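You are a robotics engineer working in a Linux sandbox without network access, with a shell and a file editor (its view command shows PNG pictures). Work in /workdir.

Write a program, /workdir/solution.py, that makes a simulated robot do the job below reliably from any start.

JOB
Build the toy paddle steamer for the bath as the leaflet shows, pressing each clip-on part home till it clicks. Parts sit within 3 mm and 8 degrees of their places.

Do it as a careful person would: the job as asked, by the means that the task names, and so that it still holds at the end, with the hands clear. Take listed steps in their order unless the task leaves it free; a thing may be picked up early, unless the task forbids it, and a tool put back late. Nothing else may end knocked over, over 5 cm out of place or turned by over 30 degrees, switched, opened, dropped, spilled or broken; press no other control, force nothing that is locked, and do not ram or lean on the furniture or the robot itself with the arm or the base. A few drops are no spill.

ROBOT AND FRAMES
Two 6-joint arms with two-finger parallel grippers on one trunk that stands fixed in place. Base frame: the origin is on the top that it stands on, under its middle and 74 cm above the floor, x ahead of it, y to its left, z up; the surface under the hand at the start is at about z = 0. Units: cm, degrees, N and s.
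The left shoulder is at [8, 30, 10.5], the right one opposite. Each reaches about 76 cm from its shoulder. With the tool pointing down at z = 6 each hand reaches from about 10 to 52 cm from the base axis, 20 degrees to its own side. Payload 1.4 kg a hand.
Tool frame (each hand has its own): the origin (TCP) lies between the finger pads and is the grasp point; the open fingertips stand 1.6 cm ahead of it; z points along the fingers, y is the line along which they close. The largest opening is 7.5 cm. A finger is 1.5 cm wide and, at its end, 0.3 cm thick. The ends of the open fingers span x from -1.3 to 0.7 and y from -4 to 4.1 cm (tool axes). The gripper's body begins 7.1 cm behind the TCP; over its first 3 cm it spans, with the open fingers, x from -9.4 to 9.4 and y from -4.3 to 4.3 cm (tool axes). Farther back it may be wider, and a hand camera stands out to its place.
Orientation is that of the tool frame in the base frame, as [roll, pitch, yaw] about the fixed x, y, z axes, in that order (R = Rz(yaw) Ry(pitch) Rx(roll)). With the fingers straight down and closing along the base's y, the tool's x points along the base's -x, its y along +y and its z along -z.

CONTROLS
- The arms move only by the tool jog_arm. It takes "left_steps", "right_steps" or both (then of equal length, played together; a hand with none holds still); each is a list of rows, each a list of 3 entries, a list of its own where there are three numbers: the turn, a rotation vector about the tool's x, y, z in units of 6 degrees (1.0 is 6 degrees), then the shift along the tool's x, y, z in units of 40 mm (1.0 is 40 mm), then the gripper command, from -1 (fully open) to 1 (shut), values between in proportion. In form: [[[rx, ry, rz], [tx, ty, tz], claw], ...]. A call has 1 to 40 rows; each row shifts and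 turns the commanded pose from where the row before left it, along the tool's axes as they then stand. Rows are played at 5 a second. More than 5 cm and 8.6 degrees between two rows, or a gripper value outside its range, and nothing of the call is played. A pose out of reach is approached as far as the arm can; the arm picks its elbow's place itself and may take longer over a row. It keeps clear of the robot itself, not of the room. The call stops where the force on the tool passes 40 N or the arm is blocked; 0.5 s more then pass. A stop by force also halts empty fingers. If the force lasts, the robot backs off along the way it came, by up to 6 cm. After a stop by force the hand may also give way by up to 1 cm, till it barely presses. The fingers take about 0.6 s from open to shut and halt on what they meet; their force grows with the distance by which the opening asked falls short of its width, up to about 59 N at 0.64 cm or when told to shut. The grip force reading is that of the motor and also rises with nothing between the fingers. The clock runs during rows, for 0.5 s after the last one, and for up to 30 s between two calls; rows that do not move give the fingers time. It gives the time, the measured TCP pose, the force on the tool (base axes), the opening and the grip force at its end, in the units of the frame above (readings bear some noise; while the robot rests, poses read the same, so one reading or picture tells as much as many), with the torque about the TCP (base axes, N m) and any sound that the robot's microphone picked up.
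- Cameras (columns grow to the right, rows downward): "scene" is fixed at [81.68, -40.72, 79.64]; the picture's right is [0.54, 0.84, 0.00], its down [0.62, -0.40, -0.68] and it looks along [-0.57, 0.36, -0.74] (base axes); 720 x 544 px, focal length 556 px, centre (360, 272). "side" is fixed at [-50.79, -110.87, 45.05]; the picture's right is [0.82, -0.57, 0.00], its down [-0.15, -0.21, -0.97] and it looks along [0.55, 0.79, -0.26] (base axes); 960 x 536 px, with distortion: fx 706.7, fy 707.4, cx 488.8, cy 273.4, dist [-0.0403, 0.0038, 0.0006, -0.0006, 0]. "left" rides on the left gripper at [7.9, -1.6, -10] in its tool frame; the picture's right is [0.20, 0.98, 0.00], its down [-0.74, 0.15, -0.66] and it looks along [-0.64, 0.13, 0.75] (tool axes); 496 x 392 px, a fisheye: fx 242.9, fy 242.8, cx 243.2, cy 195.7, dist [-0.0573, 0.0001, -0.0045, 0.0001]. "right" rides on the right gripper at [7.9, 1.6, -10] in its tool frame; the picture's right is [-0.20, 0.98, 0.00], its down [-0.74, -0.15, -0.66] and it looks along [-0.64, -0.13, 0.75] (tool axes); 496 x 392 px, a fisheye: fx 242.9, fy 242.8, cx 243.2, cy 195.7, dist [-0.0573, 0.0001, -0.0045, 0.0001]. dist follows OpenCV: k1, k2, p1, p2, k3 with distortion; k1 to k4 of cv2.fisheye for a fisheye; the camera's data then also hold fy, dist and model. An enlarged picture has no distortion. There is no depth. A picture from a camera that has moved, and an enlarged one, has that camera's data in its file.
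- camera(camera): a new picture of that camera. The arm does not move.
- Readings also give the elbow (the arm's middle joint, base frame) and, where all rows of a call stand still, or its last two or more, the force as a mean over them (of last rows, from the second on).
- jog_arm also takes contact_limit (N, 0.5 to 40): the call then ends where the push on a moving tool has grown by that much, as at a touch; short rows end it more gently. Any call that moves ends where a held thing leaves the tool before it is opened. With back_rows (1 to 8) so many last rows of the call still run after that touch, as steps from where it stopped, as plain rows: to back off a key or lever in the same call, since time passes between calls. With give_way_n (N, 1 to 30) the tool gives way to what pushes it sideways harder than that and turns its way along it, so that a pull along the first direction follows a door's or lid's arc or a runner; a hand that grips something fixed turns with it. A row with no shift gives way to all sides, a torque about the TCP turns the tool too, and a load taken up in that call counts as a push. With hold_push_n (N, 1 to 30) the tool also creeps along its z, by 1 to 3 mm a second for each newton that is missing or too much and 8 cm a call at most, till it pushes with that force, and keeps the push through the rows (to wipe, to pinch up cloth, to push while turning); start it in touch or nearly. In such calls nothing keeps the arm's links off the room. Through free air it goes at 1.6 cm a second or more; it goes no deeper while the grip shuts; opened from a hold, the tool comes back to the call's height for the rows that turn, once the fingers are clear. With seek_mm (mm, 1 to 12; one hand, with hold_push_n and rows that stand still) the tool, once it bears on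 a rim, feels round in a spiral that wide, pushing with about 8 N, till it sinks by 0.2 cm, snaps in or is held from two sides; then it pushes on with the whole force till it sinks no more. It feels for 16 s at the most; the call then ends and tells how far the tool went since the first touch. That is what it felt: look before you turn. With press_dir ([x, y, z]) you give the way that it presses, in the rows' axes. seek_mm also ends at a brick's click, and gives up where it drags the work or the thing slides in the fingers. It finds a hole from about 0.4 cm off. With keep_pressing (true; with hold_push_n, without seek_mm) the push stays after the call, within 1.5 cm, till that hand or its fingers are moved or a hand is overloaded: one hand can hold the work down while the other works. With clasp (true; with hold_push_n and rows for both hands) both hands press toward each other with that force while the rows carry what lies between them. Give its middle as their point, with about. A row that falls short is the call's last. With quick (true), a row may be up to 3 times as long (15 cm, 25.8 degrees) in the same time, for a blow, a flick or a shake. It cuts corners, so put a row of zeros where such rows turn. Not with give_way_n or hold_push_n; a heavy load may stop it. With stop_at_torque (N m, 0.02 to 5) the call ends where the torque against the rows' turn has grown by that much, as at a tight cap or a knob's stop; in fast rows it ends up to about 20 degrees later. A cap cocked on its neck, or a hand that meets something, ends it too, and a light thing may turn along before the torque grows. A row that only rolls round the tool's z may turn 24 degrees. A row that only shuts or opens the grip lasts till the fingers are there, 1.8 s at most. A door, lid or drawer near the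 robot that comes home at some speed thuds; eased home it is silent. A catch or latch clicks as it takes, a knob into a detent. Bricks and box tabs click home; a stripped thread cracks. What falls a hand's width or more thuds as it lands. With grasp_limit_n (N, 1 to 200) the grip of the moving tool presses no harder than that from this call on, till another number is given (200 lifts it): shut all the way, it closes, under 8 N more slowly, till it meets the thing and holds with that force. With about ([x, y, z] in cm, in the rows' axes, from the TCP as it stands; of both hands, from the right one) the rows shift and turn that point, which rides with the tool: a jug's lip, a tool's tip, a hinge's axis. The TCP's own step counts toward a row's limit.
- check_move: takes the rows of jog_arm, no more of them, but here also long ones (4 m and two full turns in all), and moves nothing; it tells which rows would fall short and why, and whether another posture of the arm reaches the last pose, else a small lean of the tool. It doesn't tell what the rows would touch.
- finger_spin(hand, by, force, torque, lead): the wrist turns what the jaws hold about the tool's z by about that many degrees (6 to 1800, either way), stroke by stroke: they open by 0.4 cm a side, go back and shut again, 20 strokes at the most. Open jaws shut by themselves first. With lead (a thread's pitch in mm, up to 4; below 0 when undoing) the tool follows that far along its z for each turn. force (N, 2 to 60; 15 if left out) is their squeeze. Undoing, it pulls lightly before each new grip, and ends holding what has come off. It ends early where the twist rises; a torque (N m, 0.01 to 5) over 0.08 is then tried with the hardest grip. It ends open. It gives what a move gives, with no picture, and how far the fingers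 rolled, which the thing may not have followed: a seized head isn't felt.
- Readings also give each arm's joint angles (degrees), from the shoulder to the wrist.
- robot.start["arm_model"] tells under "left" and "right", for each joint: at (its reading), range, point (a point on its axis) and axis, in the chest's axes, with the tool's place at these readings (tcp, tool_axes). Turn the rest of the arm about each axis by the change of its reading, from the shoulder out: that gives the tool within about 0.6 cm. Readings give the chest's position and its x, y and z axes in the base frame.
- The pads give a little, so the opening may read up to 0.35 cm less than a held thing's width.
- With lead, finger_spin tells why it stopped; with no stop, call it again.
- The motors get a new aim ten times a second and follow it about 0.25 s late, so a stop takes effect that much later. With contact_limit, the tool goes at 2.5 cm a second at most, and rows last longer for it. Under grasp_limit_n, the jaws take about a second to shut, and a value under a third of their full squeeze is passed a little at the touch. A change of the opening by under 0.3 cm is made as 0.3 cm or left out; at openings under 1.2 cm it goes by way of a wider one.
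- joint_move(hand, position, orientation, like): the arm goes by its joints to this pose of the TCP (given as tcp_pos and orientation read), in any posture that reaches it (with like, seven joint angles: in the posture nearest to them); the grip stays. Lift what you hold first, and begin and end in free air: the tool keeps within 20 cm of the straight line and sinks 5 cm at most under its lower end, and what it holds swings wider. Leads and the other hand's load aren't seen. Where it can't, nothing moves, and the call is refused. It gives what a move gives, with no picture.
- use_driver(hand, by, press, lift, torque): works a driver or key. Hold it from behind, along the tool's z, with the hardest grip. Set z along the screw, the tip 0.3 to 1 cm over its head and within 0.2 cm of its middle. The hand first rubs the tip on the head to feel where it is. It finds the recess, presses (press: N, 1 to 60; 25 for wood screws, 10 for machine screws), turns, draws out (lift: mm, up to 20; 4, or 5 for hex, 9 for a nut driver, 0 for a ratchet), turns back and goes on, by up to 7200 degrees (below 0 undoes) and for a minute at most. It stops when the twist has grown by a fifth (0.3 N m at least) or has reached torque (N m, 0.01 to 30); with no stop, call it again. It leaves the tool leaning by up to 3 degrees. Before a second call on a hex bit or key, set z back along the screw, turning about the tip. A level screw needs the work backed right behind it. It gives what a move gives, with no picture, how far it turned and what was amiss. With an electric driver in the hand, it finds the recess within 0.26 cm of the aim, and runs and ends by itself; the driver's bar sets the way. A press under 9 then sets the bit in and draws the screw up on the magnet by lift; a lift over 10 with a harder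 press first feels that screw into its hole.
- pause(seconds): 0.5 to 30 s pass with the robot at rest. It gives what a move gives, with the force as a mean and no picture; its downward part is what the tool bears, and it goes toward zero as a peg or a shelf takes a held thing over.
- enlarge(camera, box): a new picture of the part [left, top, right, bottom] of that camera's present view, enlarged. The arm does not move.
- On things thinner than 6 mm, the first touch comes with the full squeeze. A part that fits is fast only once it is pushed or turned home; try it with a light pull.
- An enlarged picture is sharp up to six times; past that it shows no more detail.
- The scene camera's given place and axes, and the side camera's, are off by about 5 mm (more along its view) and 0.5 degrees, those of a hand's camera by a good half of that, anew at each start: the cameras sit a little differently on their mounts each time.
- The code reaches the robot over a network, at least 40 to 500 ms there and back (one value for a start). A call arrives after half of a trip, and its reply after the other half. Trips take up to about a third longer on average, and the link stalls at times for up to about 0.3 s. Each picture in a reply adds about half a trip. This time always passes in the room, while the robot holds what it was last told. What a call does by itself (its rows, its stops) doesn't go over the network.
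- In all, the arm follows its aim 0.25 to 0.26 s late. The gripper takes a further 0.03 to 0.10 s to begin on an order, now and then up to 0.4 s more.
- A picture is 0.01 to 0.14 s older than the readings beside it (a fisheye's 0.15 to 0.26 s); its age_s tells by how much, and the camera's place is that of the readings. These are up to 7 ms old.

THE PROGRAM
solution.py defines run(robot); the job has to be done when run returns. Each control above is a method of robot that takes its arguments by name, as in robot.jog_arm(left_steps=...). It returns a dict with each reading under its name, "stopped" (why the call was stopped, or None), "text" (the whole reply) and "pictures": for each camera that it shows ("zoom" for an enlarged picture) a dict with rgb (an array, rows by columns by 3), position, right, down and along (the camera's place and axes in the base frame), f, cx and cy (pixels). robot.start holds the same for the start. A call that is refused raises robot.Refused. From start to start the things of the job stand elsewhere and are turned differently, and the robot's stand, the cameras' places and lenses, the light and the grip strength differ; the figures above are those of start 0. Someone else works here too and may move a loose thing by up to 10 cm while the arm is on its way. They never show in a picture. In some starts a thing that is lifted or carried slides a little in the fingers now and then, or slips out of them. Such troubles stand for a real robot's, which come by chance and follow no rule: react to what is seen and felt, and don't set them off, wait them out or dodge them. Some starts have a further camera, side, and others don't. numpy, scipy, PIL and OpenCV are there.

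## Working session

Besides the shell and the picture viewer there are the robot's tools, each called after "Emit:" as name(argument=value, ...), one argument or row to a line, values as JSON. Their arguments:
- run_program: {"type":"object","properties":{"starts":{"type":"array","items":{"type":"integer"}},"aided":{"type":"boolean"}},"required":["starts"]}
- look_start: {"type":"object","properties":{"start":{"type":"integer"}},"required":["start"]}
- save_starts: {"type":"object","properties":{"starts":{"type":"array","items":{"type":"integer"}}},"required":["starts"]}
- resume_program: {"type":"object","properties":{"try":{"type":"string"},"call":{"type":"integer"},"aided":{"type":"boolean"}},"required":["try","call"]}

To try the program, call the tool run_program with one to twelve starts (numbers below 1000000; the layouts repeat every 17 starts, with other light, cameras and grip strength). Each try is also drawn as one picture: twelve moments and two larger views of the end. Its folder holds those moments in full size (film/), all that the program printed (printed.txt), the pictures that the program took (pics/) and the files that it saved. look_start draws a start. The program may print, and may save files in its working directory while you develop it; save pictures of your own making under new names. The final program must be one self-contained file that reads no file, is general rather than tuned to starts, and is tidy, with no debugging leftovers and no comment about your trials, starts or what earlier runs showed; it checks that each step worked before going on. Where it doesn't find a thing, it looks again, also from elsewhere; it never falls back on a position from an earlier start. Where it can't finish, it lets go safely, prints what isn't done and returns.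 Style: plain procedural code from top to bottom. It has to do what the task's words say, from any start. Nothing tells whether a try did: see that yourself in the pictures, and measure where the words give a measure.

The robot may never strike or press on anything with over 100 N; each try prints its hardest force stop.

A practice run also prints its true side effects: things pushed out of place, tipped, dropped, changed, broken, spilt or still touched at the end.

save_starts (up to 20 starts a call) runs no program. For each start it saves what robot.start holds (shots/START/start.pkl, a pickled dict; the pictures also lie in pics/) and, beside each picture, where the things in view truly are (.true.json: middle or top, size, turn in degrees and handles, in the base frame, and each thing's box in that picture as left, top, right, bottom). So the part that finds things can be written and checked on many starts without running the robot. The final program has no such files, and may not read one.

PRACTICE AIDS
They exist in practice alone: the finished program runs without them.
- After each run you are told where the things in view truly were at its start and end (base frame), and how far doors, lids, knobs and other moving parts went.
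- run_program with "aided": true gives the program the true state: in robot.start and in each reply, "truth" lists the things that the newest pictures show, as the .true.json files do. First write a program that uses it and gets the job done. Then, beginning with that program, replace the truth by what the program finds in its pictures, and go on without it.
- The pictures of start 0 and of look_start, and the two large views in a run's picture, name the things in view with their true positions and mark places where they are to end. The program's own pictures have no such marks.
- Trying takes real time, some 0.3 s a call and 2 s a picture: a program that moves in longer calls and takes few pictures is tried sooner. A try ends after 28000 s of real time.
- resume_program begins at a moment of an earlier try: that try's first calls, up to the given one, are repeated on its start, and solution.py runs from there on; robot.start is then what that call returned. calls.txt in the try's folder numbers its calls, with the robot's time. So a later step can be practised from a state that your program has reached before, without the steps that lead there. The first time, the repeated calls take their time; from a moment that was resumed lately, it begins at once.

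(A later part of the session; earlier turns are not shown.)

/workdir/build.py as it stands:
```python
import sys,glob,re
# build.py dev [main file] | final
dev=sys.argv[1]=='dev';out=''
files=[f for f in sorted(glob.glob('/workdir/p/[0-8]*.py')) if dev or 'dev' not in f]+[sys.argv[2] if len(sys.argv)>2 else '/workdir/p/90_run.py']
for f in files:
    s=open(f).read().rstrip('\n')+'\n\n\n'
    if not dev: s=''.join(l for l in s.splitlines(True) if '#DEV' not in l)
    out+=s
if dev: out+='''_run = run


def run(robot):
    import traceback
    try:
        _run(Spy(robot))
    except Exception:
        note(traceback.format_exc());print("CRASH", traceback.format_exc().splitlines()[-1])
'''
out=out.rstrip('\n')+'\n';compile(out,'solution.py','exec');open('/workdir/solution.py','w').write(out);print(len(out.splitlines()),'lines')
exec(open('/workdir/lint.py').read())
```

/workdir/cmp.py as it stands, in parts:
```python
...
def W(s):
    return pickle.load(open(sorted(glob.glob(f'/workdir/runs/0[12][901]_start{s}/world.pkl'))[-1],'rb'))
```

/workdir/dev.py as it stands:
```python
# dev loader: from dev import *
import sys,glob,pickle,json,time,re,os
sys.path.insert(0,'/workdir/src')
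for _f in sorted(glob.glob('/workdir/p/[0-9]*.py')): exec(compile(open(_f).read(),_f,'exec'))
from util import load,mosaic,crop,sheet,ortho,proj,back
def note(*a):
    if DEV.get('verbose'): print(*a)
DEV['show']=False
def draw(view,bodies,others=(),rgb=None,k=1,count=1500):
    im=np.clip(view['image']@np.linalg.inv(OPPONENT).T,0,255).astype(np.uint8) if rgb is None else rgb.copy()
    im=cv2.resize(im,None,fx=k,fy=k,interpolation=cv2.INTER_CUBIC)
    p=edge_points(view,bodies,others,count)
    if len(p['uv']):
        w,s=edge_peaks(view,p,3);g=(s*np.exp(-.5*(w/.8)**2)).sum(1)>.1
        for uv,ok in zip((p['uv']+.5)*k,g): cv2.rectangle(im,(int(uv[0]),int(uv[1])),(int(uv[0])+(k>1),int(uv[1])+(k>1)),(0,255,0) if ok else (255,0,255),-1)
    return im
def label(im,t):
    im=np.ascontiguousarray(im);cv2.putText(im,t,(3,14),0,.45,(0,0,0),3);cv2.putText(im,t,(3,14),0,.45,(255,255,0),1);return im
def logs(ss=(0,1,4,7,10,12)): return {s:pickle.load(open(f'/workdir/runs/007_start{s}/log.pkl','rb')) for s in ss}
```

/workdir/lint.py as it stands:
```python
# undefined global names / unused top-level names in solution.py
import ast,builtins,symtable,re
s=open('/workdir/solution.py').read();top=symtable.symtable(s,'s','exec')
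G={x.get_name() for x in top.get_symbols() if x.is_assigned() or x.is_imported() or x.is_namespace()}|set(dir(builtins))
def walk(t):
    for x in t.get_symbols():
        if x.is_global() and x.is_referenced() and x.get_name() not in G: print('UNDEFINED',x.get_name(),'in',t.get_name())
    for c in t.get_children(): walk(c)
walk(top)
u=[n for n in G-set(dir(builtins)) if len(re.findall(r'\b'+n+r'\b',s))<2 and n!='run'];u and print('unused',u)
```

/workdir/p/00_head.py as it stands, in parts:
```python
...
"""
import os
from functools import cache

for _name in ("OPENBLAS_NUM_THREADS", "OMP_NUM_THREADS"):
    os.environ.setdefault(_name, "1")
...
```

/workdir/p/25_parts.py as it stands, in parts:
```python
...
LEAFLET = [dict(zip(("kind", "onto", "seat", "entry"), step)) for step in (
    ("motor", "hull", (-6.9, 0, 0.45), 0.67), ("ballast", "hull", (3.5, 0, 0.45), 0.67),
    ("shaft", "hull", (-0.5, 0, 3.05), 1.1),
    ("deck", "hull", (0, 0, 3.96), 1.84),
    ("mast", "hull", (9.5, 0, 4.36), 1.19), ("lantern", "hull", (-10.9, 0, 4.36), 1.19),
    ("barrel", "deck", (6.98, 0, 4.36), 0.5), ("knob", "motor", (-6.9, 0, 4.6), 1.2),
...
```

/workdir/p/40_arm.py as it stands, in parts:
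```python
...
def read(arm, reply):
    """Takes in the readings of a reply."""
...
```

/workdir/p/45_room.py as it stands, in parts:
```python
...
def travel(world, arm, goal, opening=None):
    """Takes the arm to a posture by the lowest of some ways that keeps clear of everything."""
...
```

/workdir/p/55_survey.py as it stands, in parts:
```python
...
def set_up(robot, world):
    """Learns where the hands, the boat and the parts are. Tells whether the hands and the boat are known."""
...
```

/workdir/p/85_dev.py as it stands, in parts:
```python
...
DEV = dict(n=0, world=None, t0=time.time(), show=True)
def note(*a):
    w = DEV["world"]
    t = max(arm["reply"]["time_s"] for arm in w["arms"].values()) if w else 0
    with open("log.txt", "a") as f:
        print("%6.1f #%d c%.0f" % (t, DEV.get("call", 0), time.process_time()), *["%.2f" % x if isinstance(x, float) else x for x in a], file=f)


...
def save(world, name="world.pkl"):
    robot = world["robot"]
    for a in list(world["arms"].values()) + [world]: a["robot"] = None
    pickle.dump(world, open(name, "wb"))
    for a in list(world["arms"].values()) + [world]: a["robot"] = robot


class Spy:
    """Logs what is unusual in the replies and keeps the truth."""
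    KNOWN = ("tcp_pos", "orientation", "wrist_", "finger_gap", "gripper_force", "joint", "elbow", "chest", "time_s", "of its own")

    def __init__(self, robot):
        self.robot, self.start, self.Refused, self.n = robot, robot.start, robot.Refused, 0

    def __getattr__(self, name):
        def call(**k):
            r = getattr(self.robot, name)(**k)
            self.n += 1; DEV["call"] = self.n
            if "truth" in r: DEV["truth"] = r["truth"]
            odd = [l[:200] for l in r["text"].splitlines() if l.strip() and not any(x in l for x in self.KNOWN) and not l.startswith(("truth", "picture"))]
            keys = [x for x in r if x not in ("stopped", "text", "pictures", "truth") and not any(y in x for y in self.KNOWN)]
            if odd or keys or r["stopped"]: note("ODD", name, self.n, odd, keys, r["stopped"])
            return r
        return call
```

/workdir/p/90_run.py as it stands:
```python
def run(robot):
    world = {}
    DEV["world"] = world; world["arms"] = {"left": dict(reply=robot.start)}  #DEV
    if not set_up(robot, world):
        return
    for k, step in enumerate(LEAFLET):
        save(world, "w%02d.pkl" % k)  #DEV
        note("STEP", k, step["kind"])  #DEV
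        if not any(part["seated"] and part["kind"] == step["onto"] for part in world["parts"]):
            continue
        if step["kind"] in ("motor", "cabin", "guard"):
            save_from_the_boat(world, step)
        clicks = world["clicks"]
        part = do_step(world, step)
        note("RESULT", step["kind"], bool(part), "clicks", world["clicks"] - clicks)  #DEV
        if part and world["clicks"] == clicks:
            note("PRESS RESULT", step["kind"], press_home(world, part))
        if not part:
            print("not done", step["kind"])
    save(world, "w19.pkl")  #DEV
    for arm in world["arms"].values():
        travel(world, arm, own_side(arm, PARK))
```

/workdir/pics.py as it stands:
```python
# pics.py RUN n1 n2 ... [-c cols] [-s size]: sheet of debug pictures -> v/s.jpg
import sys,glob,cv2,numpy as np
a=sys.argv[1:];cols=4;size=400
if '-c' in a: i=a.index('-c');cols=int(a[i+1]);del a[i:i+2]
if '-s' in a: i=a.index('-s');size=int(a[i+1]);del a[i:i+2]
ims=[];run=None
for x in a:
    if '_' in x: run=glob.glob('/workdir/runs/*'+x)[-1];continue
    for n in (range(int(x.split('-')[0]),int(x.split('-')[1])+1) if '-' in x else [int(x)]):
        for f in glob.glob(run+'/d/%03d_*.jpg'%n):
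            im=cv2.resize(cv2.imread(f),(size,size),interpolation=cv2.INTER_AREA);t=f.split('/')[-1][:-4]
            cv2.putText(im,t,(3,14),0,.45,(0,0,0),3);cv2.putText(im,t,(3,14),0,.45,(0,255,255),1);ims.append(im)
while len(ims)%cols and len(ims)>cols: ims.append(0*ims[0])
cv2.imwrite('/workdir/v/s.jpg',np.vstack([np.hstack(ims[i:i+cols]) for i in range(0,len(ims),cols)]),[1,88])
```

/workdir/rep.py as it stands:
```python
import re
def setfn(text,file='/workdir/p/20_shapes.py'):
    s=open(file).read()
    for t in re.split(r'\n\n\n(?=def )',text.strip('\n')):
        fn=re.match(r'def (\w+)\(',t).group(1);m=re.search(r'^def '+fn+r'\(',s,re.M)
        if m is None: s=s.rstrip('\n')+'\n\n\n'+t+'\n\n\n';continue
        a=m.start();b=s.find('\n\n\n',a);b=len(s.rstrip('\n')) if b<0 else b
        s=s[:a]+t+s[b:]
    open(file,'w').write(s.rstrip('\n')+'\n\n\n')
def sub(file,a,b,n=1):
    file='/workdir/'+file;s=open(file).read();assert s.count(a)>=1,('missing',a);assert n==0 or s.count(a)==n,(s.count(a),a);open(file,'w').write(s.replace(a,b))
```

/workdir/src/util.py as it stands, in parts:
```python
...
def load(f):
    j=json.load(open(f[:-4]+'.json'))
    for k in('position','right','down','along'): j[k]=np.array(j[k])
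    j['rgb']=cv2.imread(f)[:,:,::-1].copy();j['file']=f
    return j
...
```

```bash
cd /workdir && python - <<'E'
from rep import *
sub('p/85_dev.py','''    robot = world["robot"]
''','''    robot = world["robot"]; world["call"] = DEV.get("call", 0); note("saved", name, "call", world["call"])
''')
sub('p/85_dev.py','''class Spy:''','''def restore(robot, path):
    world = DEV["world"] = pickle.load(open(path, "rb"))
    world["robot"] = robot; robot.n = world.get("call", 0); world.setdefault("clicks", 0)
    for a in world["arms"].values(): a["robot"] = robot; a["world"] = world
    for p in world["parts"]: p.setdefault("moves", 0); p.setdefault("last", None); p.setdefault("failed", 0)
    return world


class Spy:''')
s=open('p/90_run.py').read()
s=s.replace('''def run(robot):
    world = {}
    DEV["world"] = world; world["arms"] = {"left": dict(reply=robot.start)}  #DEV
    if not set_up(robot, world):
        return
    for k, step in enumerate(LEAFLET):
''','''def run(robot):
    world = {}
    DEV["world"] = world; world["arms"] = {"left": dict(reply=robot.start)}  #DEV
    if RESUME: world = restore(robot, RESUME[0])  #DEV
    if not RESUME and not set_up(robot, world):
        return
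    for k, step in enumerate(LEAFLET):
        if RESUME and not RESUME[1] <= k < RESUME[2]: continue  #DEV
''')
open('p/90_run.py','w').write(s)
sub('build.py',"if dev: out+='''_run","import os\nif dev: out+='RESUME = %r\\n'%(eval(os.environ.get('RES','None')),)\nif dev: out+='''_run")
E
tail -1 runs/020_start4/calls.txt; ls runs/020_start4; RES="('/workdir/runs/020_start4/world.pkl',0,3)" python build.py dev
```

```text
78 104.0 s enlarge
calls.txt
d
film
film.png
log.txt
pics
printed.txt
solution.py
world.pkl
2342 lines
unused ['sys', 'json']
```

Emit:
resume_program(
  try="020_start4",
  call=78,
)

```text
start 4: the program ran to its end; ended at 104 s after 0 calls; force stops 0; side effects: none; picture: runs/023_start4/film.png
truly, at the start (base frame, cm): ballast weight middle [32.5, 15.8, 2.1], turned 106.0 degrees; clockwork motor middle [47.3, 28.6, 3.6], turned 102.0 degrees; paddle shaft middle [43.4, 13.4, 3.5], turned -90.0 degrees; boat deck middle [28.6, -7.5, 2.5], turned -90.0 degrees; life ring middle [16.5, 7.7, 0.4], turned 96.0 degrees; life ring middle [10.0, 16.0, 0.4], turned 135.0 degrees; cargo barrel middle [52.5, 17.4, 1.3], turned -107.0 degrees; lookout basket middle [27.3, 31.3, 1.7], turned 3.0 degrees; winding knob middle [38.3, 26.5, 1.5], turned -157.0 degrees; boat cabin middle [47.6, -33.1, 2.9], turned 79.0 degrees; paddle guard middle [36.3, -36.2, 2.1], turned 179.0 degrees; boat funnel middle [50.0, -18.0, 1.9], turned 164.0 degrees; paddle guard middle [17.1, -19.4, 1.2], turned 140.0 degrees; boat funnel middle [45.2, -43.7, 1.9], turned -33.0 degrees; wheelhouse middle [50.6, -42.6, 2.4], turned 161.0 degrees; wheelhouse roof middle [31.9, -24.6, 1.7], turned 23.0 degrees
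truly, at the end (base frame, cm): ballast weight middle [32.5, 15.8, 2.1], turned 106.0 degrees; clockwork motor middle [47.3, 28.6, 3.6], turned 102.0 degrees; paddle shaft middle [43.4, 13.4, 3.5], turned -90.0 degrees; boat deck middle [28.6, -7.5, 2.5], turned -90.0 degrees; life ring middle [16.5, 7.7, 0.4], turned 96.0 degrees; life ring middle [10.0, 16.0, 0.4], turned 135.0 degrees; cargo barrel middle [52.5, 17.4, 1.3], turned -107.0 degrees; lookout basket middle [27.3, 31.3, 1.7], turned 3.0 degrees; winding knob middle [38.3, 26.5, 1.5], turned -157.0 degrees; boat cabin middle [47.6, -33.1, 2.9], turned 79.0 degrees; paddle guard middle [36.3, -36.2, 2.1], turned 179.0 degrees; boat funnel middle [50.0, -18.0, 1.9], turned 164.0 degrees; paddle guard middle [17.1, -19.4, 1.2], turned 140.0 degrees; boat funnel middle [45.2, -43.7, 1.9], turned -33.0 degrees; wheelhouse middle [50.6, -42.6, 2.4], turned 161.0 degrees; wheelhouse roof middle [31.9, -24.6, 1.7], turned 23.0 degrees
CRASH TypeError: unsupported operand type(s) for +: 'float' and 'dict'
```

```bash
cd /workdir && cat runs/023_start4/log.txt | cut -c1-200; python -c "
from cmp import *
print([ (p['kind'],p.get('failed')) for p in W(4)['parts']][:3])"
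```

```text
 103.6 #0 c0 saved w00.pkl call 0
 103.6 #0 c0 STEP 0 motor
 103.6 #0 c2 Traceback (most recent call last):
  File "solution.py", line 2340, in run
    _run(Spy(robot))
    ~~~~^^^^^^^^^^^^
  File "solution.py", line 2320, in run
    save_from_the_boat(world, step)
    ~~~~~~~~~~~~~~~~~~^^^^^^^^^^^^^
  File "solution.py", line 2164, in save_from_the_boat
    move = plan_move(world, part, last_step(part), True)
  File "solution.py", line 1676, in plan_move
    take, first = take + part["failed"], prices + (np.inf if aside else 0)
                  ~~~~~^~~~~~~~~~~~~~~~
TypeError: unsupported operand type(s) for +: 'float' and 'dict'

[('hull', None), ('motor', {}), ('ballast', {})]
```

```bash
cd /workdir && python - <<'E'
from rep import *
sub('p/85_dev.py','p.setdefault("failed", 0)','p["failed"] = 0')
E
RES="('/workdir/runs/020_start4/world.pkl',0,3)" python build.py dev
```

```text
2342 lines
unused ['json', 'sys']
```

Emit:
resume_program(
  try="020_start4",
  call=78,
)

```text
start 4: the program ran to its end; ended at 861 s after 532 calls; force stops 0; side effects: none; picture: runs/024_start4/film.png
truly, at the start (base frame, cm): ballast weight middle [32.5, 15.8, 2.1], turned 106.0 degrees; clockwork motor middle [47.3, 28.6, 3.6], turned 102.0 degrees; paddle shaft middle [43.4, 13.4, 3.5], turned -90.0 degrees; boat deck middle [28.6, -7.5, 2.5], turned -90.0 degrees; life ring middle [16.5, 7.7, 0.4], turned 96.0 degrees; life ring middle [10.0, 16.0, 0.4], turned 135.0 degrees; cargo barrel middle [52.5, 17.4, 1.3], turned -107.0 degrees; lookout basket middle [27.3, 31.3, 1.7], turned 3.0 degrees; winding knob middle [38.3, 26.5, 1.5], turned -157.0 degrees; boat cabin middle [47.6, -33.1, 2.9], turned 79.0 degrees; paddle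 guard middle [36.3, -36.2, 2.1], turned 179.0 degrees; boat funnel middle [50.0, -18.0, 1.9], turned 164.0 degrees; paddle guard middle [17.1, -19.4, 1.2], turned 140.0 degrees; boat funnel middle [45.2, -43.7, 1.9], turned -33.0 degrees; wheelhouse middle [50.6, -42.6, 2.4], turned 161.0 degrees; wheelhouse roof middle [31.9, -24.6, 1.7], turned 23.0 degrees
truly, at the end (base frame, cm): ballast weight middle [42.4, -11.0, 2.6], turned -88.0 degrees; clockwork motor middle [42.5, -0.6, 4.1], turned 92.0 degrees; paddle shaft middle [42.5, -7.0, 4.0], turned -90.0 degrees; boat deck middle [28.6, -7.5, 2.5], turned -90.0 degrees; life ring middle [16.5, 7.7, 0.4], turned 96.0 degrees; life ring middle [10.0, 16.0, 0.4], turned 135.0 degrees; cargo barrel middle [52.5, 17.4, 1.3], turned -107.0 degrees; lookout basket middle [27.3, 31.3, 1.7], turned 3.0 degrees; winding knob middle [38.3, 26.5, 1.5], turned -157.0 degrees; boat cabin middle [47.6, -33.1, 2.9], turned 79.0 degrees; paddle guard middle [36.3, -36.2, 2.1], turned 179.0 degrees; boat funnel middle [15.4, -7.4, 1.0], turned -149.0 degrees; paddle guard middle [17.1, -19.4, 1.2], turned 140.0 degrees; boat funnel middle [45.5, -43.4, 1.9], turned 54.0 degrees; wheelhouse middle [50.6, -42.6, 2.4], turned 161.0 degrees; wheelhouse roof middle [31.9, -24.6, 1.7], turned 23.0 degrees
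not done shaft
```

```bash
cd /workdir && cat > lg.sh <<'E'
#!/bin/bash
# lg.sh RUN from to [extra -v pattern]
f=$(ls -d runs/*$1* | tail -1)/log.txt
awk -v a=${2:-0} -v b=${3:-99999} '$1+0>=a && $1+0<=b' $f | grep -v "  pic \|rested\|candidate\|travel.*short 0\|travel.*short [1-9]${4:+\|$4}" | sed -E 's/ c[0-9]+ / /; s/\[ +/[/g; s/  +/ /g' | cut -c1-${W:-170}
E
chmod +x lg.sh; ./lg.sh 024 0 520 "locate\|down \|settled\|refit\| off \|align\|suited" | head -120
```

```text
 103.6 #0 saved w00.pkl call 0
 103.6 #0 STEP 0 motor
 103.6 #0 plan funnel take 0.88 (best 0.88) put 0.87 total 5.98 (seat best 1.37) h 1 g 0 70 0 end 142 181 [17.25 -9.89 1.05] 0.00
 134.1 #10 at grasp [0.06 0.01 -0.02] [-0.3 0.3 1.9]
 134.1 #11 ODD jog_arm 11 ['left_mean force: [0.0, 1.39, 0.66]', 'right_mean force: [-4.42, -1.25, 0.28]'] ['left_mean force', 'right_mean force'] None
 135.4 #12 ODD jog_arm 12 ['left_mean force: [0.03, 0.96, 0.45]', 'right_mean force: [0.32, 0.24, 2.08]'] ['left_mean force', 'right_mean force'] None
 136.7 #12 closed gap 1.89 width 2.05 50.90 [2.9 0.5 3.8]
 152.1 #26 ODD jog_arm 26 ['left_mean force: [-0.24, 0.25, 0.04]', 'right_mean force: [-3.58, -5.38, 14.44]'] ['left_mean force', 'right_mean force'] None
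 154.9 #28 plan motor take 0.65 (best 0.60) put 1.38 total 2.02 (seat best 1.29) h 0 g 4 165 0 end 0 1 [42.51 -0.67 1.35] 1.00
 176.5 #39 at grasp [0.19 -0.05 -0.08] [-2. 0.4 1.1]
 176.5 #40 ODD jog_arm 40 ['left_mean force: [1.55, 0.36, 4.21]', 'right_mean force: [-0.03, -0.95, 0.66]'] ['left_mean force', 'right_mean force'] None
 177.8 #41 ODD jog_arm 41 ['left_mean force: [1.34, 0.1, 4.85]', 'right_mean force: [0.38, -0.61, 0.36]'] ['left_mean force', 'right_mean force'] None
 179.1 #41 closed gap 2.72 width 2.80 48.70 [1.8 -0.4 3.6]
 193.9 #55 touch [-0.04 -0.09 0.06] [0.06 -0.05 0.17] entry 0.67 aim [0. 0. 0.] [4.8 -3.9 5.3]
 195.2 #56 press 6 [0.01 -0.01 -0.11] [0.1 -0.2 3.1]
 196.3 #57 press 10 [-0.05 -0. -0.19] [-5. 4.5 5.4]
 197.4 #58 press 14 [-0.1 -0.02 -0.25] [2.9 -2.4 14.2]
 197.4 #59 pressed [-0.09 -0.23 0.18] [0.07 -0.07 0.16]
 199.7 #61 ODD jog_arm 61 ['left_mean force: [2.04, -1.3, 0.41]', 'right_mean force: [-0.41, -0.26, 0.12]'] ['left_mean force', 'right_mean force'] None
 202.6 #64 IS ON? motor 0.63 free 0.74 [1.05 0.77 0.23] [0.39 -0.14 0.29]
 202.6 #64 plan motor take 0.86 (best 0.85) put 1.31 total 2.17 (seat best 1.29) h 1 g 4 165 0 end 0 1 [42.51 -0.67 1.35] 1.00
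 223.2 #73 at grasp [0.01 0.03 0. ] [6.2 4.3 0.6]
 223.2 #74 ODD jog_arm 74 ['left_mean force: [0.38, 0.72, 0.83]', 'right_mean force: [0.3, 0.35, 0.03]'] ['left_mean force', 'right_mean force'] None
 224.7 #75 ODD jog_arm 75 ['left_mean force: [0.19, 0.72, 0.51]', 'right_mean force: [-2.9, -1.79, -0.08]'] ['left_mean force', 'right_mean force'] None
 225.9 #75 closed gap 2.72 width 2.80 49.80 [-3.1 -1.7 -0.3]
 237.8 #88 touch [0.02 -0.2 -0.06] [0.02 0.03 0.66] entry 0.67 aim [0. 0. 0.] [3.4 2.9 5.5]
 237.8 #88 MISS motor 1 bias [0. 0.01 -0.01]
 245.5 #96 touch [0.4 -0.13 -0.06] [-0.07 0.02 0.67] entry 0.67 aim [-0.1 -0.04 -0.01] [4.6 2.5 6.9]
 245.5 #96 MISS motor 2 bias [0. 0. -0.]
 254.4 #105 touch [0.44 0.2 -0.09] [0.04 -0.09 0.55] entry 0.67 aim [0.08 -0.12 -0. ] [3.1 2.1 9. ]
 254.4 #105 MISS motor 3 bias [0.01 0.08 -0.08]
 263.4 #114 touch [0.14 -0.04 0.03] [0.03 0.24 0.65] entry 0.67 aim [0.03 0.21 -0.08] [3.4 2.5 7.2]
 263.4 #114 MISS motor 4 bias [0. 0.04 -0.04]
 272.1 #123 touch [0.12 -0.19 -0.02] [0.15 0.09 0.83] entry 0.67 aim [0.15 0.09 -0.04] [2.8 2.2 7.7]
 272.1 #123 MISS motor 5 bias [-0.01 -0.08 0.08]
 281.0 #132 touch [0.41 -0.27 0.16] [0.01 -0.19 0.8 ] entry 0.67 aim [-0.08 -0.21 0.08] [1.9 1.6 5.7]
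 281.0 #132 MISS motor 6 bias [-0.01 -0.12 0.11]
 291.1 #142 touch [0.47 -0.38 -0.01] [-0.07 -0.12 0.67] entry 0.67 aim [-0.16 -0.17 0.11] [4.2 3.9 6.7]
 291.1 #142 MISS motor 7 bias [-0. -0.05 0.04]
 300.0 #151 touch [0.03 -0.05 -0.12] [-0.17 -0.01 0.76] entry 0.67 aim [-0.2 -0.02 0.04] [4.3 2.4 7.8]
 300.0 #151 MISS motor 8 bias [-0.01 -0.08 0.07]
 308.2 #159 touch [0.21 0.29 0.1 ] [0.17 -0.17 0.83] entry 0.67 aim [0.19 -0.15 0.07] [4.3 2.7 5.2]
 308.2 #159 MISS motor 9 bias [-0.01 -0.13 0.12]
 316.2 #167 touch [0.05 -0.19 -0.03] [-0.06 -0.24 0.81] entry 0.67 aim [-0.14 -0.28 0.12] [4.5 3.8 3.7]
 316.2 #167 MISS motor 10 bias [-0.02 -0.14 0.13]
 317.5 #168 PUT BACK motor 0.11
 317.5 #168 travel right [77.64 5.55 21.41 42.71 5.52 -12.21] 11 short -0.22
 330.0 #180 ODD jog_arm 180 ['left_mean force: [-0.02, -0.25, 0.27]', 'right_mean force: [-0.32, -2.46, 1.26]'] ['left_mean force', 'right_mean force'] None
 332.9 #182 plan motor take 0.58 (best 0.58) put 1.29 total 1.87 (seat best 1.29) h 1 g 4 170 0 end 0 1 [42.51 -0.67 1.35] 1.00
 342.4 #191 at grasp [-0. -0.01 0.02] [-0.7 -0.1 1.5]
 342.4 #192 ODD jog_arm 192 ['left_mean force: [-0.2, -0.33, 0.04]', 'right_mean force: [-0.9, -0.23, 2.47]'] ['left_mean force', 'right_mean force'] None
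 343.6 #193 ODD jog_arm 193 ['left_mean force: [-0.15, 0.16, -0.01]', 'right_mean force: [-1.05, -3.89, 1.6]'] ['left_mean force', 'right_mean force'] None
 344.7 #193 closed gap 2.72 width 2.80 48.70 [-0.5 -4. 0.9]
 363.0 #210 touch [-0.16 0.08 -0.03] [-0. -0.07 0.07] entry 0.67 aim [0. 0. 0.] [5.4 5.2 4.5]
 364.6 #211 press 6 [-0.09 -0.03 -0.14] [-0.1 -0.7 8.5]
 365.6 #212 press 10 [-0.09 -0.1 -0.21] [0.2 0.5 13.9]
 366.7 #213 press 14 [-0.14 -0.06 -0.26] [-0.7 0.4 16.6]
 366.7 #214 pressed [-0.03 -0.16 0.04] [0. -0.07 0.06]
 368.9 #216 ODD jog_arm 216 ['left_mean force: [-0.1, 0.05, 0.01]', 'right_mean force: [-5.85, -4.33, -1.0]'] ['left_mean force', 'right_mean force'] None
 371.9 #219 IS ON? motor 0.71 free 0.72 [-1.67 0.06 1.15] [0.32 0.13 0.15]
 371.9 #219 plan motor take 0.94 (best 0.86) put 1.31 total 2.25 (seat best 1.29) h 1 g 4 165 0 end 0 1 [42.51 -0.67 1.35] 1.00
 381.1 #227 at grasp [-0.05 0.02 -0.02] [5.4 3.9 0.8]
 381.1 #228 ODD jog_arm 228 ['left_mean force: [-0.05, -0.22, 0.13]', 'right_mean force: [0.41, 0.37, 0.52]'] ['left_mean force', 'right_mean force'] None
 382.4 #229 ODD jog_arm 229 ['left_mean force: [-0.03, -0.14, 0.05]', 'right_mean force: [-1.92, -1.25, -0.24]'] ['left_mean force', 'right_mean force'] None
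 383.4 #229 closed gap 2.72 width 2.80 50.50 [-2.2 -1.4 0.3]
 398.6 #245 touch [0.19 0.03 -0.14] [0.03 0.04 0.66] entry 0.67 aim [0. 0. 0.] [3.1 2.3 7.8]
 398.6 #245 MISS motor 1 bias [0. 0.01 -0.01]
 409.2 #256 touch [0.16 -0.17 -0.16] [0.05 -0.05 0.07] entry 0.67 aim [-0.07 -0.07 -0.01] [4.4 3.4 7. ]
 410.8 #257 press 6 [0.05 0.02 -0.12] [0.5 -0.1 8.1]
 411.8 #258 press 10 [-0.01 0.01 -0.2 ] [2. 2.7 14.2]
 412.9 #259 press 14 [-0.07 -0.01 -0.26] [-3.8 -1.7 14.6]
 412.9 #260 pressed [0.24 -0.24 -0.09] [0.05 -0.05 0.07]
 415.3 #262 ODD jog_arm 262 ['left_mean force: [-0.19, -0.01, -0.22]', 'right_mean force: [-1.79, -0.51, 0.11]'] ['left_mean force', 'right_mean force'] None
 418.2 #265 IS ON? motor 0.72 free 0.74 [-2.86 0.82 1.25] [0.16 -0.14 0.19]
 418.2 #265 RESULT motor True clicks 0
 418.2 #265 press plan motor right 0.87 tool z [0.11 0.09 -0.99] [38.91 49.03 -42.12 72.7 1.05 1.58]
 431.2 #275 press 8 [-0.01 0.03 -0.12] [-5.4 -5.4 2.8]
 432.3 #276 press 14 [-0.04 -0.01 -0.24] [4.3 2.5 15.5]
 433.4 #277 press 20 [-0.01 0.01 -0.35] [-1.4 -0.6 19.7]
 434.4 #278 press 26 [-0.15 -0.1 -0.61] [-0.6 0.5 24.7]
 435.5 #279 press 31 [-0.15 -0.08 -0.82] [-2.7 -1.8 27. ]
 436.6 #280 press 35 [-0.16 -0.13 -1.14] [-2.6 -3.3 29.1]
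 436.6 #281 pressed [0.04 -0.06 -1.09]
 440.2 #285 IS ON? motor 0.62 free 0.74 [-0.1 -0.73 1.58] [0.32 0.22 0.16]
 440.2 #285 PRESS RESULT motor False
 440.2 #285 saved w01.pkl call 285
 440.2 #285 STEP 1 ballast
 440.2 #285 NO PLAN ballast
 451.5 #291 NO PLAN ballast
 464.5 #296 plan ballast take 0.71 (best 0.71) put 0.68 total 7.53 (seat best 1.75) h 0 g 0 260 0 end 174 244 [30.01 10.87 2.19] 0.00
 490.8 #305 at grasp [-0.04 -0.11 0.01] [-0.4 1.8 2.3]
 490.8 #306 ODD jog_arm 306 ['left_mean force: [2.36, -0.51, 4.3]', 'right_mean force: [0.43, -0.81, 0.33]'] ['left_mean force', 'right_mean force'] None
 492.0 #307 ODD jog_arm 307 ['left_mean force: [-1.62, 1.25, 3.25]', 'right_mean force: [0.79, -0.49, 0.45]'] ['left_mean force', 'right_mean force'] None
 493.1 #307 closed gap 2.53 width 2.58 49.70 [-2.8 1.5 2.1]
 508.7 #323 ODD jog_arm 323 ['left_mean force: [-0.37, 0.46, -0.14]', 'right_mean force: [0.18, -0.15, -0.22]'] ['left_mean force', 'right_mean force'] None
 512.5 #325 plan ballast take 1.30 (best 0.80) put 1.23 total 5.75 (seat best 1.75) h 1 g 0 40 1 end 62 82 [27.1 -41.9 0.9] 1.00
```

```bash
cd /workdir && sed -i 's/"chest", "time_s", "of its own")/"chest", "time_s", "of its own", "mean force")/' p/85_dev.py && awk '$1>=186 && $1<=203' runs/024_start4/log.txt | grep -v ODD | cut -c1-190; awk '$1>=137 && $1<=155' runs/024_start4/log.txt | grep -v "ODD\|rested" | cut -c1-190
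```

```text
 186.9 #48 c11 locate left reach 0.13 support 0.71 n 379 [-0.11 -0.1  -0.1 ] [-0.14 -0.12  0.15] chi 41.7
 186.9 #48 c11    pic 14 locate
 186.9 #48 c11    settled hull 0.76 n 320 [ 0.03 -0.03 -0.1 ] [-0.02 -0.   -0.  ]
 186.9 #48 c11    align [ 0.24  0.83 -0.15] [-0.1   0.22  0.02] [ 6.1 -4.8  0.5] [-0.08 -0.22 -0.16 -0.38  0.37 -0.38]
 189.3 #50 c11 locate left reach 0.09 support 0.75 n 387 [-0.01 -0.05 -0.11] [ 0.02 -0.02  0.07] chi 12.7
 189.3 #50 c11    pic 15 locate
 189.3 #50 c11    settled hull 0.75 n 337 [-0.02 -0.1  -0.06] [-0. -0.  0.]
 189.3 #50 c11    align [0.12 0.24 0.04] [ 0.06  0.05 -0.05] [ 7.2 -5.5  0.3] [-0.15 -0.45  0.26 -0.67  0.39 -0.44]
 190.7 #51 c11       down 0.67 [ 0.02 -0.01  0.66] [ 6.6 -4.9  1. ]
 191.7 #52 c11       down 0.37 [ 0.01 -0.01  0.35] [ 6.9 -4.7  1.1]
 192.8 #53 c11       down 0.07 [ 0.01 -0.03  0.17] [ 5.2 -4.9  0.9]
 193.9 #54 c11       down -0.23 [ 0.02 -0.01  0.09] [ 4.8 -3.9  5.3]
 193.9 #55 c11    settled hull 0.75 n 311 [-0.02  0.02 -0.02] [-0. -0.  0.]
 193.9 #55 c11    touch [-0.04 -0.09  0.06] [ 0.06 -0.05  0.17] entry 0.67 aim [0. 0. 0.] [ 4.8 -3.9  5.3]
 195.2 #56 c11       press 6 [ 0.01 -0.01 -0.11] [ 0.1 -0.2  3.1]
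 196.3 #57 c11       press 10 [-0.05 -0.   -0.19] [-5.   4.5  5.4]
 197.4 #58 c11       press 14 [-0.1  -0.02 -0.25] [ 2.9 -2.4 14.2]
 197.4 #59 c11    settled hull 0.76 n 307 [ 0.01  0.03 -0.03] [-0.01  0.   -0.  ]
 197.4 #59 c11    pressed [-0.09 -0.23  0.18] [ 0.07 -0.07  0.16]
 202.6 #63 c11 locate left reach 0.20 support 0.78 n 548 [ 0.41  0.29 -0.16] [-0.15  0.13 -0.13] chi 26.9
 202.6 #63 c11    pic 16 locate
 202.6 #64 c11 refit motor support 0.74 n 605 [ 0.11 -0.6   0.34] [ 0.49 -0.39  0.05]
 202.6 #64 c11    pic 17 refit_motor
 202.6 #64 c12 IS ON? motor 0.63 free 0.74 [1.05 0.77 0.23] [ 0.39 -0.14  0.29]
 202.6 #64 c12 plan motor take 0.86 (best 0.85) put 1.31 total 2.17 (seat best 1.29) h 1 g 4 165 0 end 0 1 [42.51 -0.67  1.35] 1.00
 202.6 #64 c12 travel left [ 80. -25.  30.  65.   0.   0.] 1 short 0.40
 137.7 #14 c9 refit funnel support 0.79 n 415 [ 0.19  0.66 -0.44] [-0.11 -0.03  0.1 ]
 137.7 #14 c9    pic 4 refit_funnel
 137.7 #14 c9 grip off plan [-0.03  0.45  0.16] [ 0.09 -0.06 -0.17]
 137.7 #14 c9    suited turn 0.01 gap 0.10 free 37.2
 137.7 #14 c9 travel right [ 64.35  -9.83  40.12  44.33  17.85 -52.28] 3 short 0.39
 143.2 #16 c9 locate right reach 0.28 support 0.81 n 413 [0.03 0.18 0.02] [-0.02  0.14  0.06] chi 4.3
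 143.2 #16 c9    pic 5 locate
 143.2 #17 c9 refit funnel support 0.81 n 410 [-0.07 -0.04  0.29] [-0.01 -0.02  0.01]
 143.2 #17 c9    pic 6 refit_funnel
 143.2 #17 c9    suited turn 0.01 gap 0.09 free 37.5
 146.9 #19 c9       down 0.91 [-0.04 -0.04  0.87] [-0.2  1.8  0.7]
 147.8 #20 c9       down 0.66 [-0.01  0.02  0.68] [-1.4  1.5  1.7]
 148.7 #21 c9       down 0.41 [0.01 0.06 0.44] [-0.6  0.   1.5]
 149.5 #22 c9       down 0.16 [-0.03  0.02  0.15] [-1.1  0.   1.3]
 150.4 #23 c9       down -0.09 [ 0.   -0.01 -0.07] [-0.5  0.1  4.4]
 151.3 #24 c9       down -0.34 [-0.09 -0.03 -0.1 ] [-0.1 -0.5 12.9]
 154.9 #28 c9 refit funnel support 0.79 n 364 [0.43 0.24 0.56] [-0.29 -0.17 -0.01]
 154.9 #28 c9    pic 7 refit_funnel
 154.9 #28 c10 plan motor take 0.65 (best 0.60) put 1.38 total 2.02 (seat best 1.29) h 0 g 4 165 0 end 0 1 [42.51 -0.67  1.35] 1.00
 154.9 #28 c10 travel right [-80. -25.  30.  65.  -0.  -0.] 2 short 0.40
```

```bash
cd /workdir && python pics.py 024_start4 12-17 -c 3 -s 496; awk '$1>=176 && $1<=187' runs/024_start4/log.txt | grep -v "ODD\|rested" | cut -c1-190
```

```text
 176.5 #39 c10 at grasp [ 0.19 -0.05 -0.08] [-2.   0.4  1.1]
 179.1 #41 c10 closed gap 2.72 width 2.80 48.70 [ 1.8 -0.4  3.6]
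 180.1 #43 c10 refit motor support 0.67 n 578 [-2.2  -0.2  -0.24] [-0.02  0.12  0.11]
 180.1 #43 c10    pic 11 refit_motor
 180.1 #43 c10 grip off plan [ 0.51 -1.97 -0.04] [ 0.15  0.01 -0.24]
 180.1 #43 c10    suited turn 0.04 gap 0.30 free 16.0
 180.1 #43 c11 travel left [-40.07  47.98 -42.38  75.37 -10.66  47.7 ] 5 short 0.12
 184.0 #45 c11 locate left reach 0.24 support 0.65 n 430 [-0.22  0.02  0.17] [ 0.06  0.01 -0.1 ] chi 6.2
 184.0 #45 c11    pic 12 locate
 184.0 #45 c11    settled hull 0.75 n 302 [0.07 0.29 0.2 ] [0.01 0.01 0.  ]
 184.0 #46 c11 refit motor support 0.63 n 605 [-0.22 -0.14 -0.14] [-0.    0.    0.01]
 184.0 #46 c11    pic 13 refit_motor
 184.0 #46 c11    suited turn 0.04 gap 0.30 free 15.8
 186.9 #48 c11 locate left reach 0.13 support 0.71 n 379 [-0.11 -0.1  -0.1 ] [-0.14 -0.12  0.15] chi 41.7
 186.9 #48 c11    pic 14 locate
 186.9 #48 c11    settled hull 0.76 n 320 [ 0.03 -0.03 -0.1 ] [-0.02 -0.   -0.  ]
 186.9 #48 c11    align [ 0.24  0.83 -0.15] [-0.1   0.22  0.02] [ 6.1 -4.8  0.5] [-0.08 -0.22 -0.16 -0.38  0.37 -0.38]
```

View /workdir/v/s.jpg

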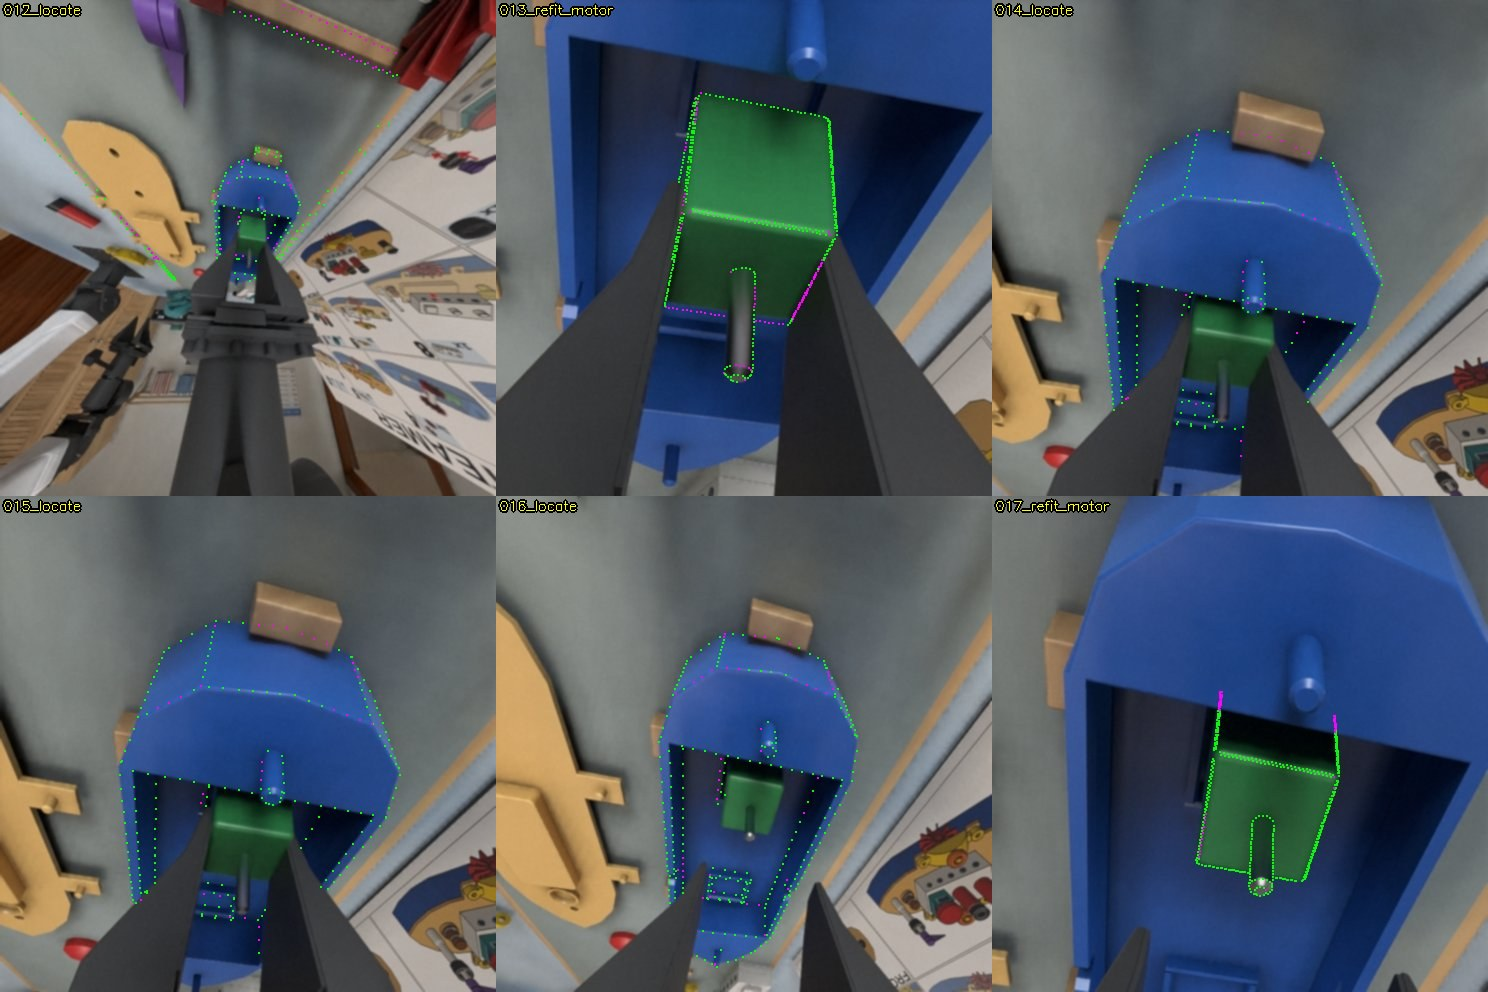

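```bash
cd /workdir && awk '$1>=223 && $1<=256' runs/024_start4/log.txt | grep -v "ODD\|rested" | cut -c1-170 | sed -E 's/ c[0-9]+ / /; s/\[ +/[/g; s/  +/ /g' | head -42; python pics.py 024_start4 22-27 -c 3 -s 496
```

```text
 223.2 #73 down 0.00 [0.01 0.03 0. ] [6.2 4.3 0.6]
 223.2 #73 at grasp [0.01 0.03 0. ] [6.2 4.3 0.6]
 225.9 #75 closed gap 2.72 width 2.80 49.80 [-3.1 -1.7 -0.3]
 227.0 #77 refit motor support 0.62 n 641 [-0.87 0.44 -0.02] [0.04 0.02 0.07]
 227.0 #77 pic 21 refit_motor
 227.0 #77 grip off plan [-0.4 1.35 0.2 ] [0. -0.04 -0.06]
 227.0 #77 suited turn 0.02 gap 0.30 free 24.9
 227.0 #77 travel right [38.68 40.45 -29.71 66.03 13.46 -49.94] 1 short 0.30
 228.5 #79 locate right reach 0.21 support 0.79 n 579 [0.26 -0.14 -0.03] [0.06 -0.04 0.16] chi 12.3
 228.5 #79 pic 22 locate
 228.5 #79 settled hull 0.80 n 521 [-0.07 0.04 -0.13] [0. 0. 0.02]
 228.5 #80 refit motor support 0.59 n 532 [-1. -0.01 -2.17] [0.04 0.01 -0.02]
 228.5 #80 pic 23 refit_motor
 228.5 #80 suited turn 0.06 gap 0.30 free 25.5
 232.0 #82 locate right reach 0.14 support 0.83 n 556 [0.06 0.08 -0.15] [0.07 0.04 0.05] chi 8.7
 232.0 #82 pic 24 locate
 232.0 #82 settled hull 0.83 n 468 [-0.02 0.04 -0.01] [-0. -0. 0.]
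 232.0 #82 align [-0.85 0.34 -0.34] [-0.18 -0.31 0.13] [6. 4.6 0.5] [-0.02 -0.41 0.18 -0.6 0.46 -0.39]
 234.4 #84 locate right reach 0.08 support 0.82 n 553 [0. 0.05 -0.08] [0.02 -0.04 -0.04] chi 9.3
 234.4 #84 pic 25 locate
 234.4 #84 settled hull 0.82 n 470 [-0.02 -0.02 -0. ] [0. -0. -0.]
 234.4 #84 align [-0.1 -0.14 -0.09] [0.04 0. 0.22] [3.9 3.3 0.7] [-0.03 -0.39 0.4 -0.78 0.59 -0.46]
 235.6 #85 down 0.94 [0.03 0.03 1.02] [5. 4. 1.2]
 236.7 #86 down 0.64 [0.05 0.05 0.73] [3.6 3.3 1.3]
 237.8 #87 down 0.34 [-0.02 0.01 0.62] [3.4 2.9 5.5]
 237.8 #88 settled hull 0.83 n 471 [0.01 0.01 -0. ] [0. 0. 0.]
 237.8 #88 touch [0.02 -0.2 -0.06] [0.02 0.03 0.66] entry 0.67 aim [0. 0. 0.] [3.4 2.9 5.5]
 237.8 #88 MISS motor 1 bias [0. 0.01 -0.01]
 239.3 #90 refit motor support 0.56 n 618 [0.23 -0.36 -0.3 ] [-0.01 0.01 -0.01]
 239.3 #90 pic 26 refit_motor
 239.3 #90 suited turn 0.06 gap 0.30 free 24.4
 242.1 #92 locate right reach 0.12 support 0.82 n 555 [0.04 0.1 0.03] [-0.02 0. -0.02] chi 2.1
 242.1 #92 pic 27 locate
 242.1 #92 settled hull 0.82 n 474 [0. 0.02 0.01] [-0. 0. -0.]
 242.1 #92 align [0.1 -0.22 -0.02] [0.03 0.03 0.18] [2.5 2. 0.9] [-0.04 -0.28 0.44 -0.82 0.58 -0.47]
 243.3 #93 down 0.90 [0.02 0.05 1.03] [1.9 2.6 1.2]
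 244.4 #94 down 0.60 [0.05 0.06 0.78] [1.5 2. 2.3]
 245.5 #95 down 0.30 [-0. 0.03 0.62] [4.6 2.5 6.9]
 245.5 #96 settled hull 0.82 n 471 [0.01 -0. 0. ] [0. 0. -0.]
 245.5 #96 touch [0.4 -0.13 -0.06] [-0.07 0.02 0.67] entry 0.67 aim [-0.1 -0.04 -0.01] [4.6 2.5 6.9]
 245.5 #96 MISS motor 2 bias [0. 0. -0.]
 247.1 #98 refit motor support 0.57 n 614 [0.27 0.03 -0.24] [0.01 -0. -0.01]
```

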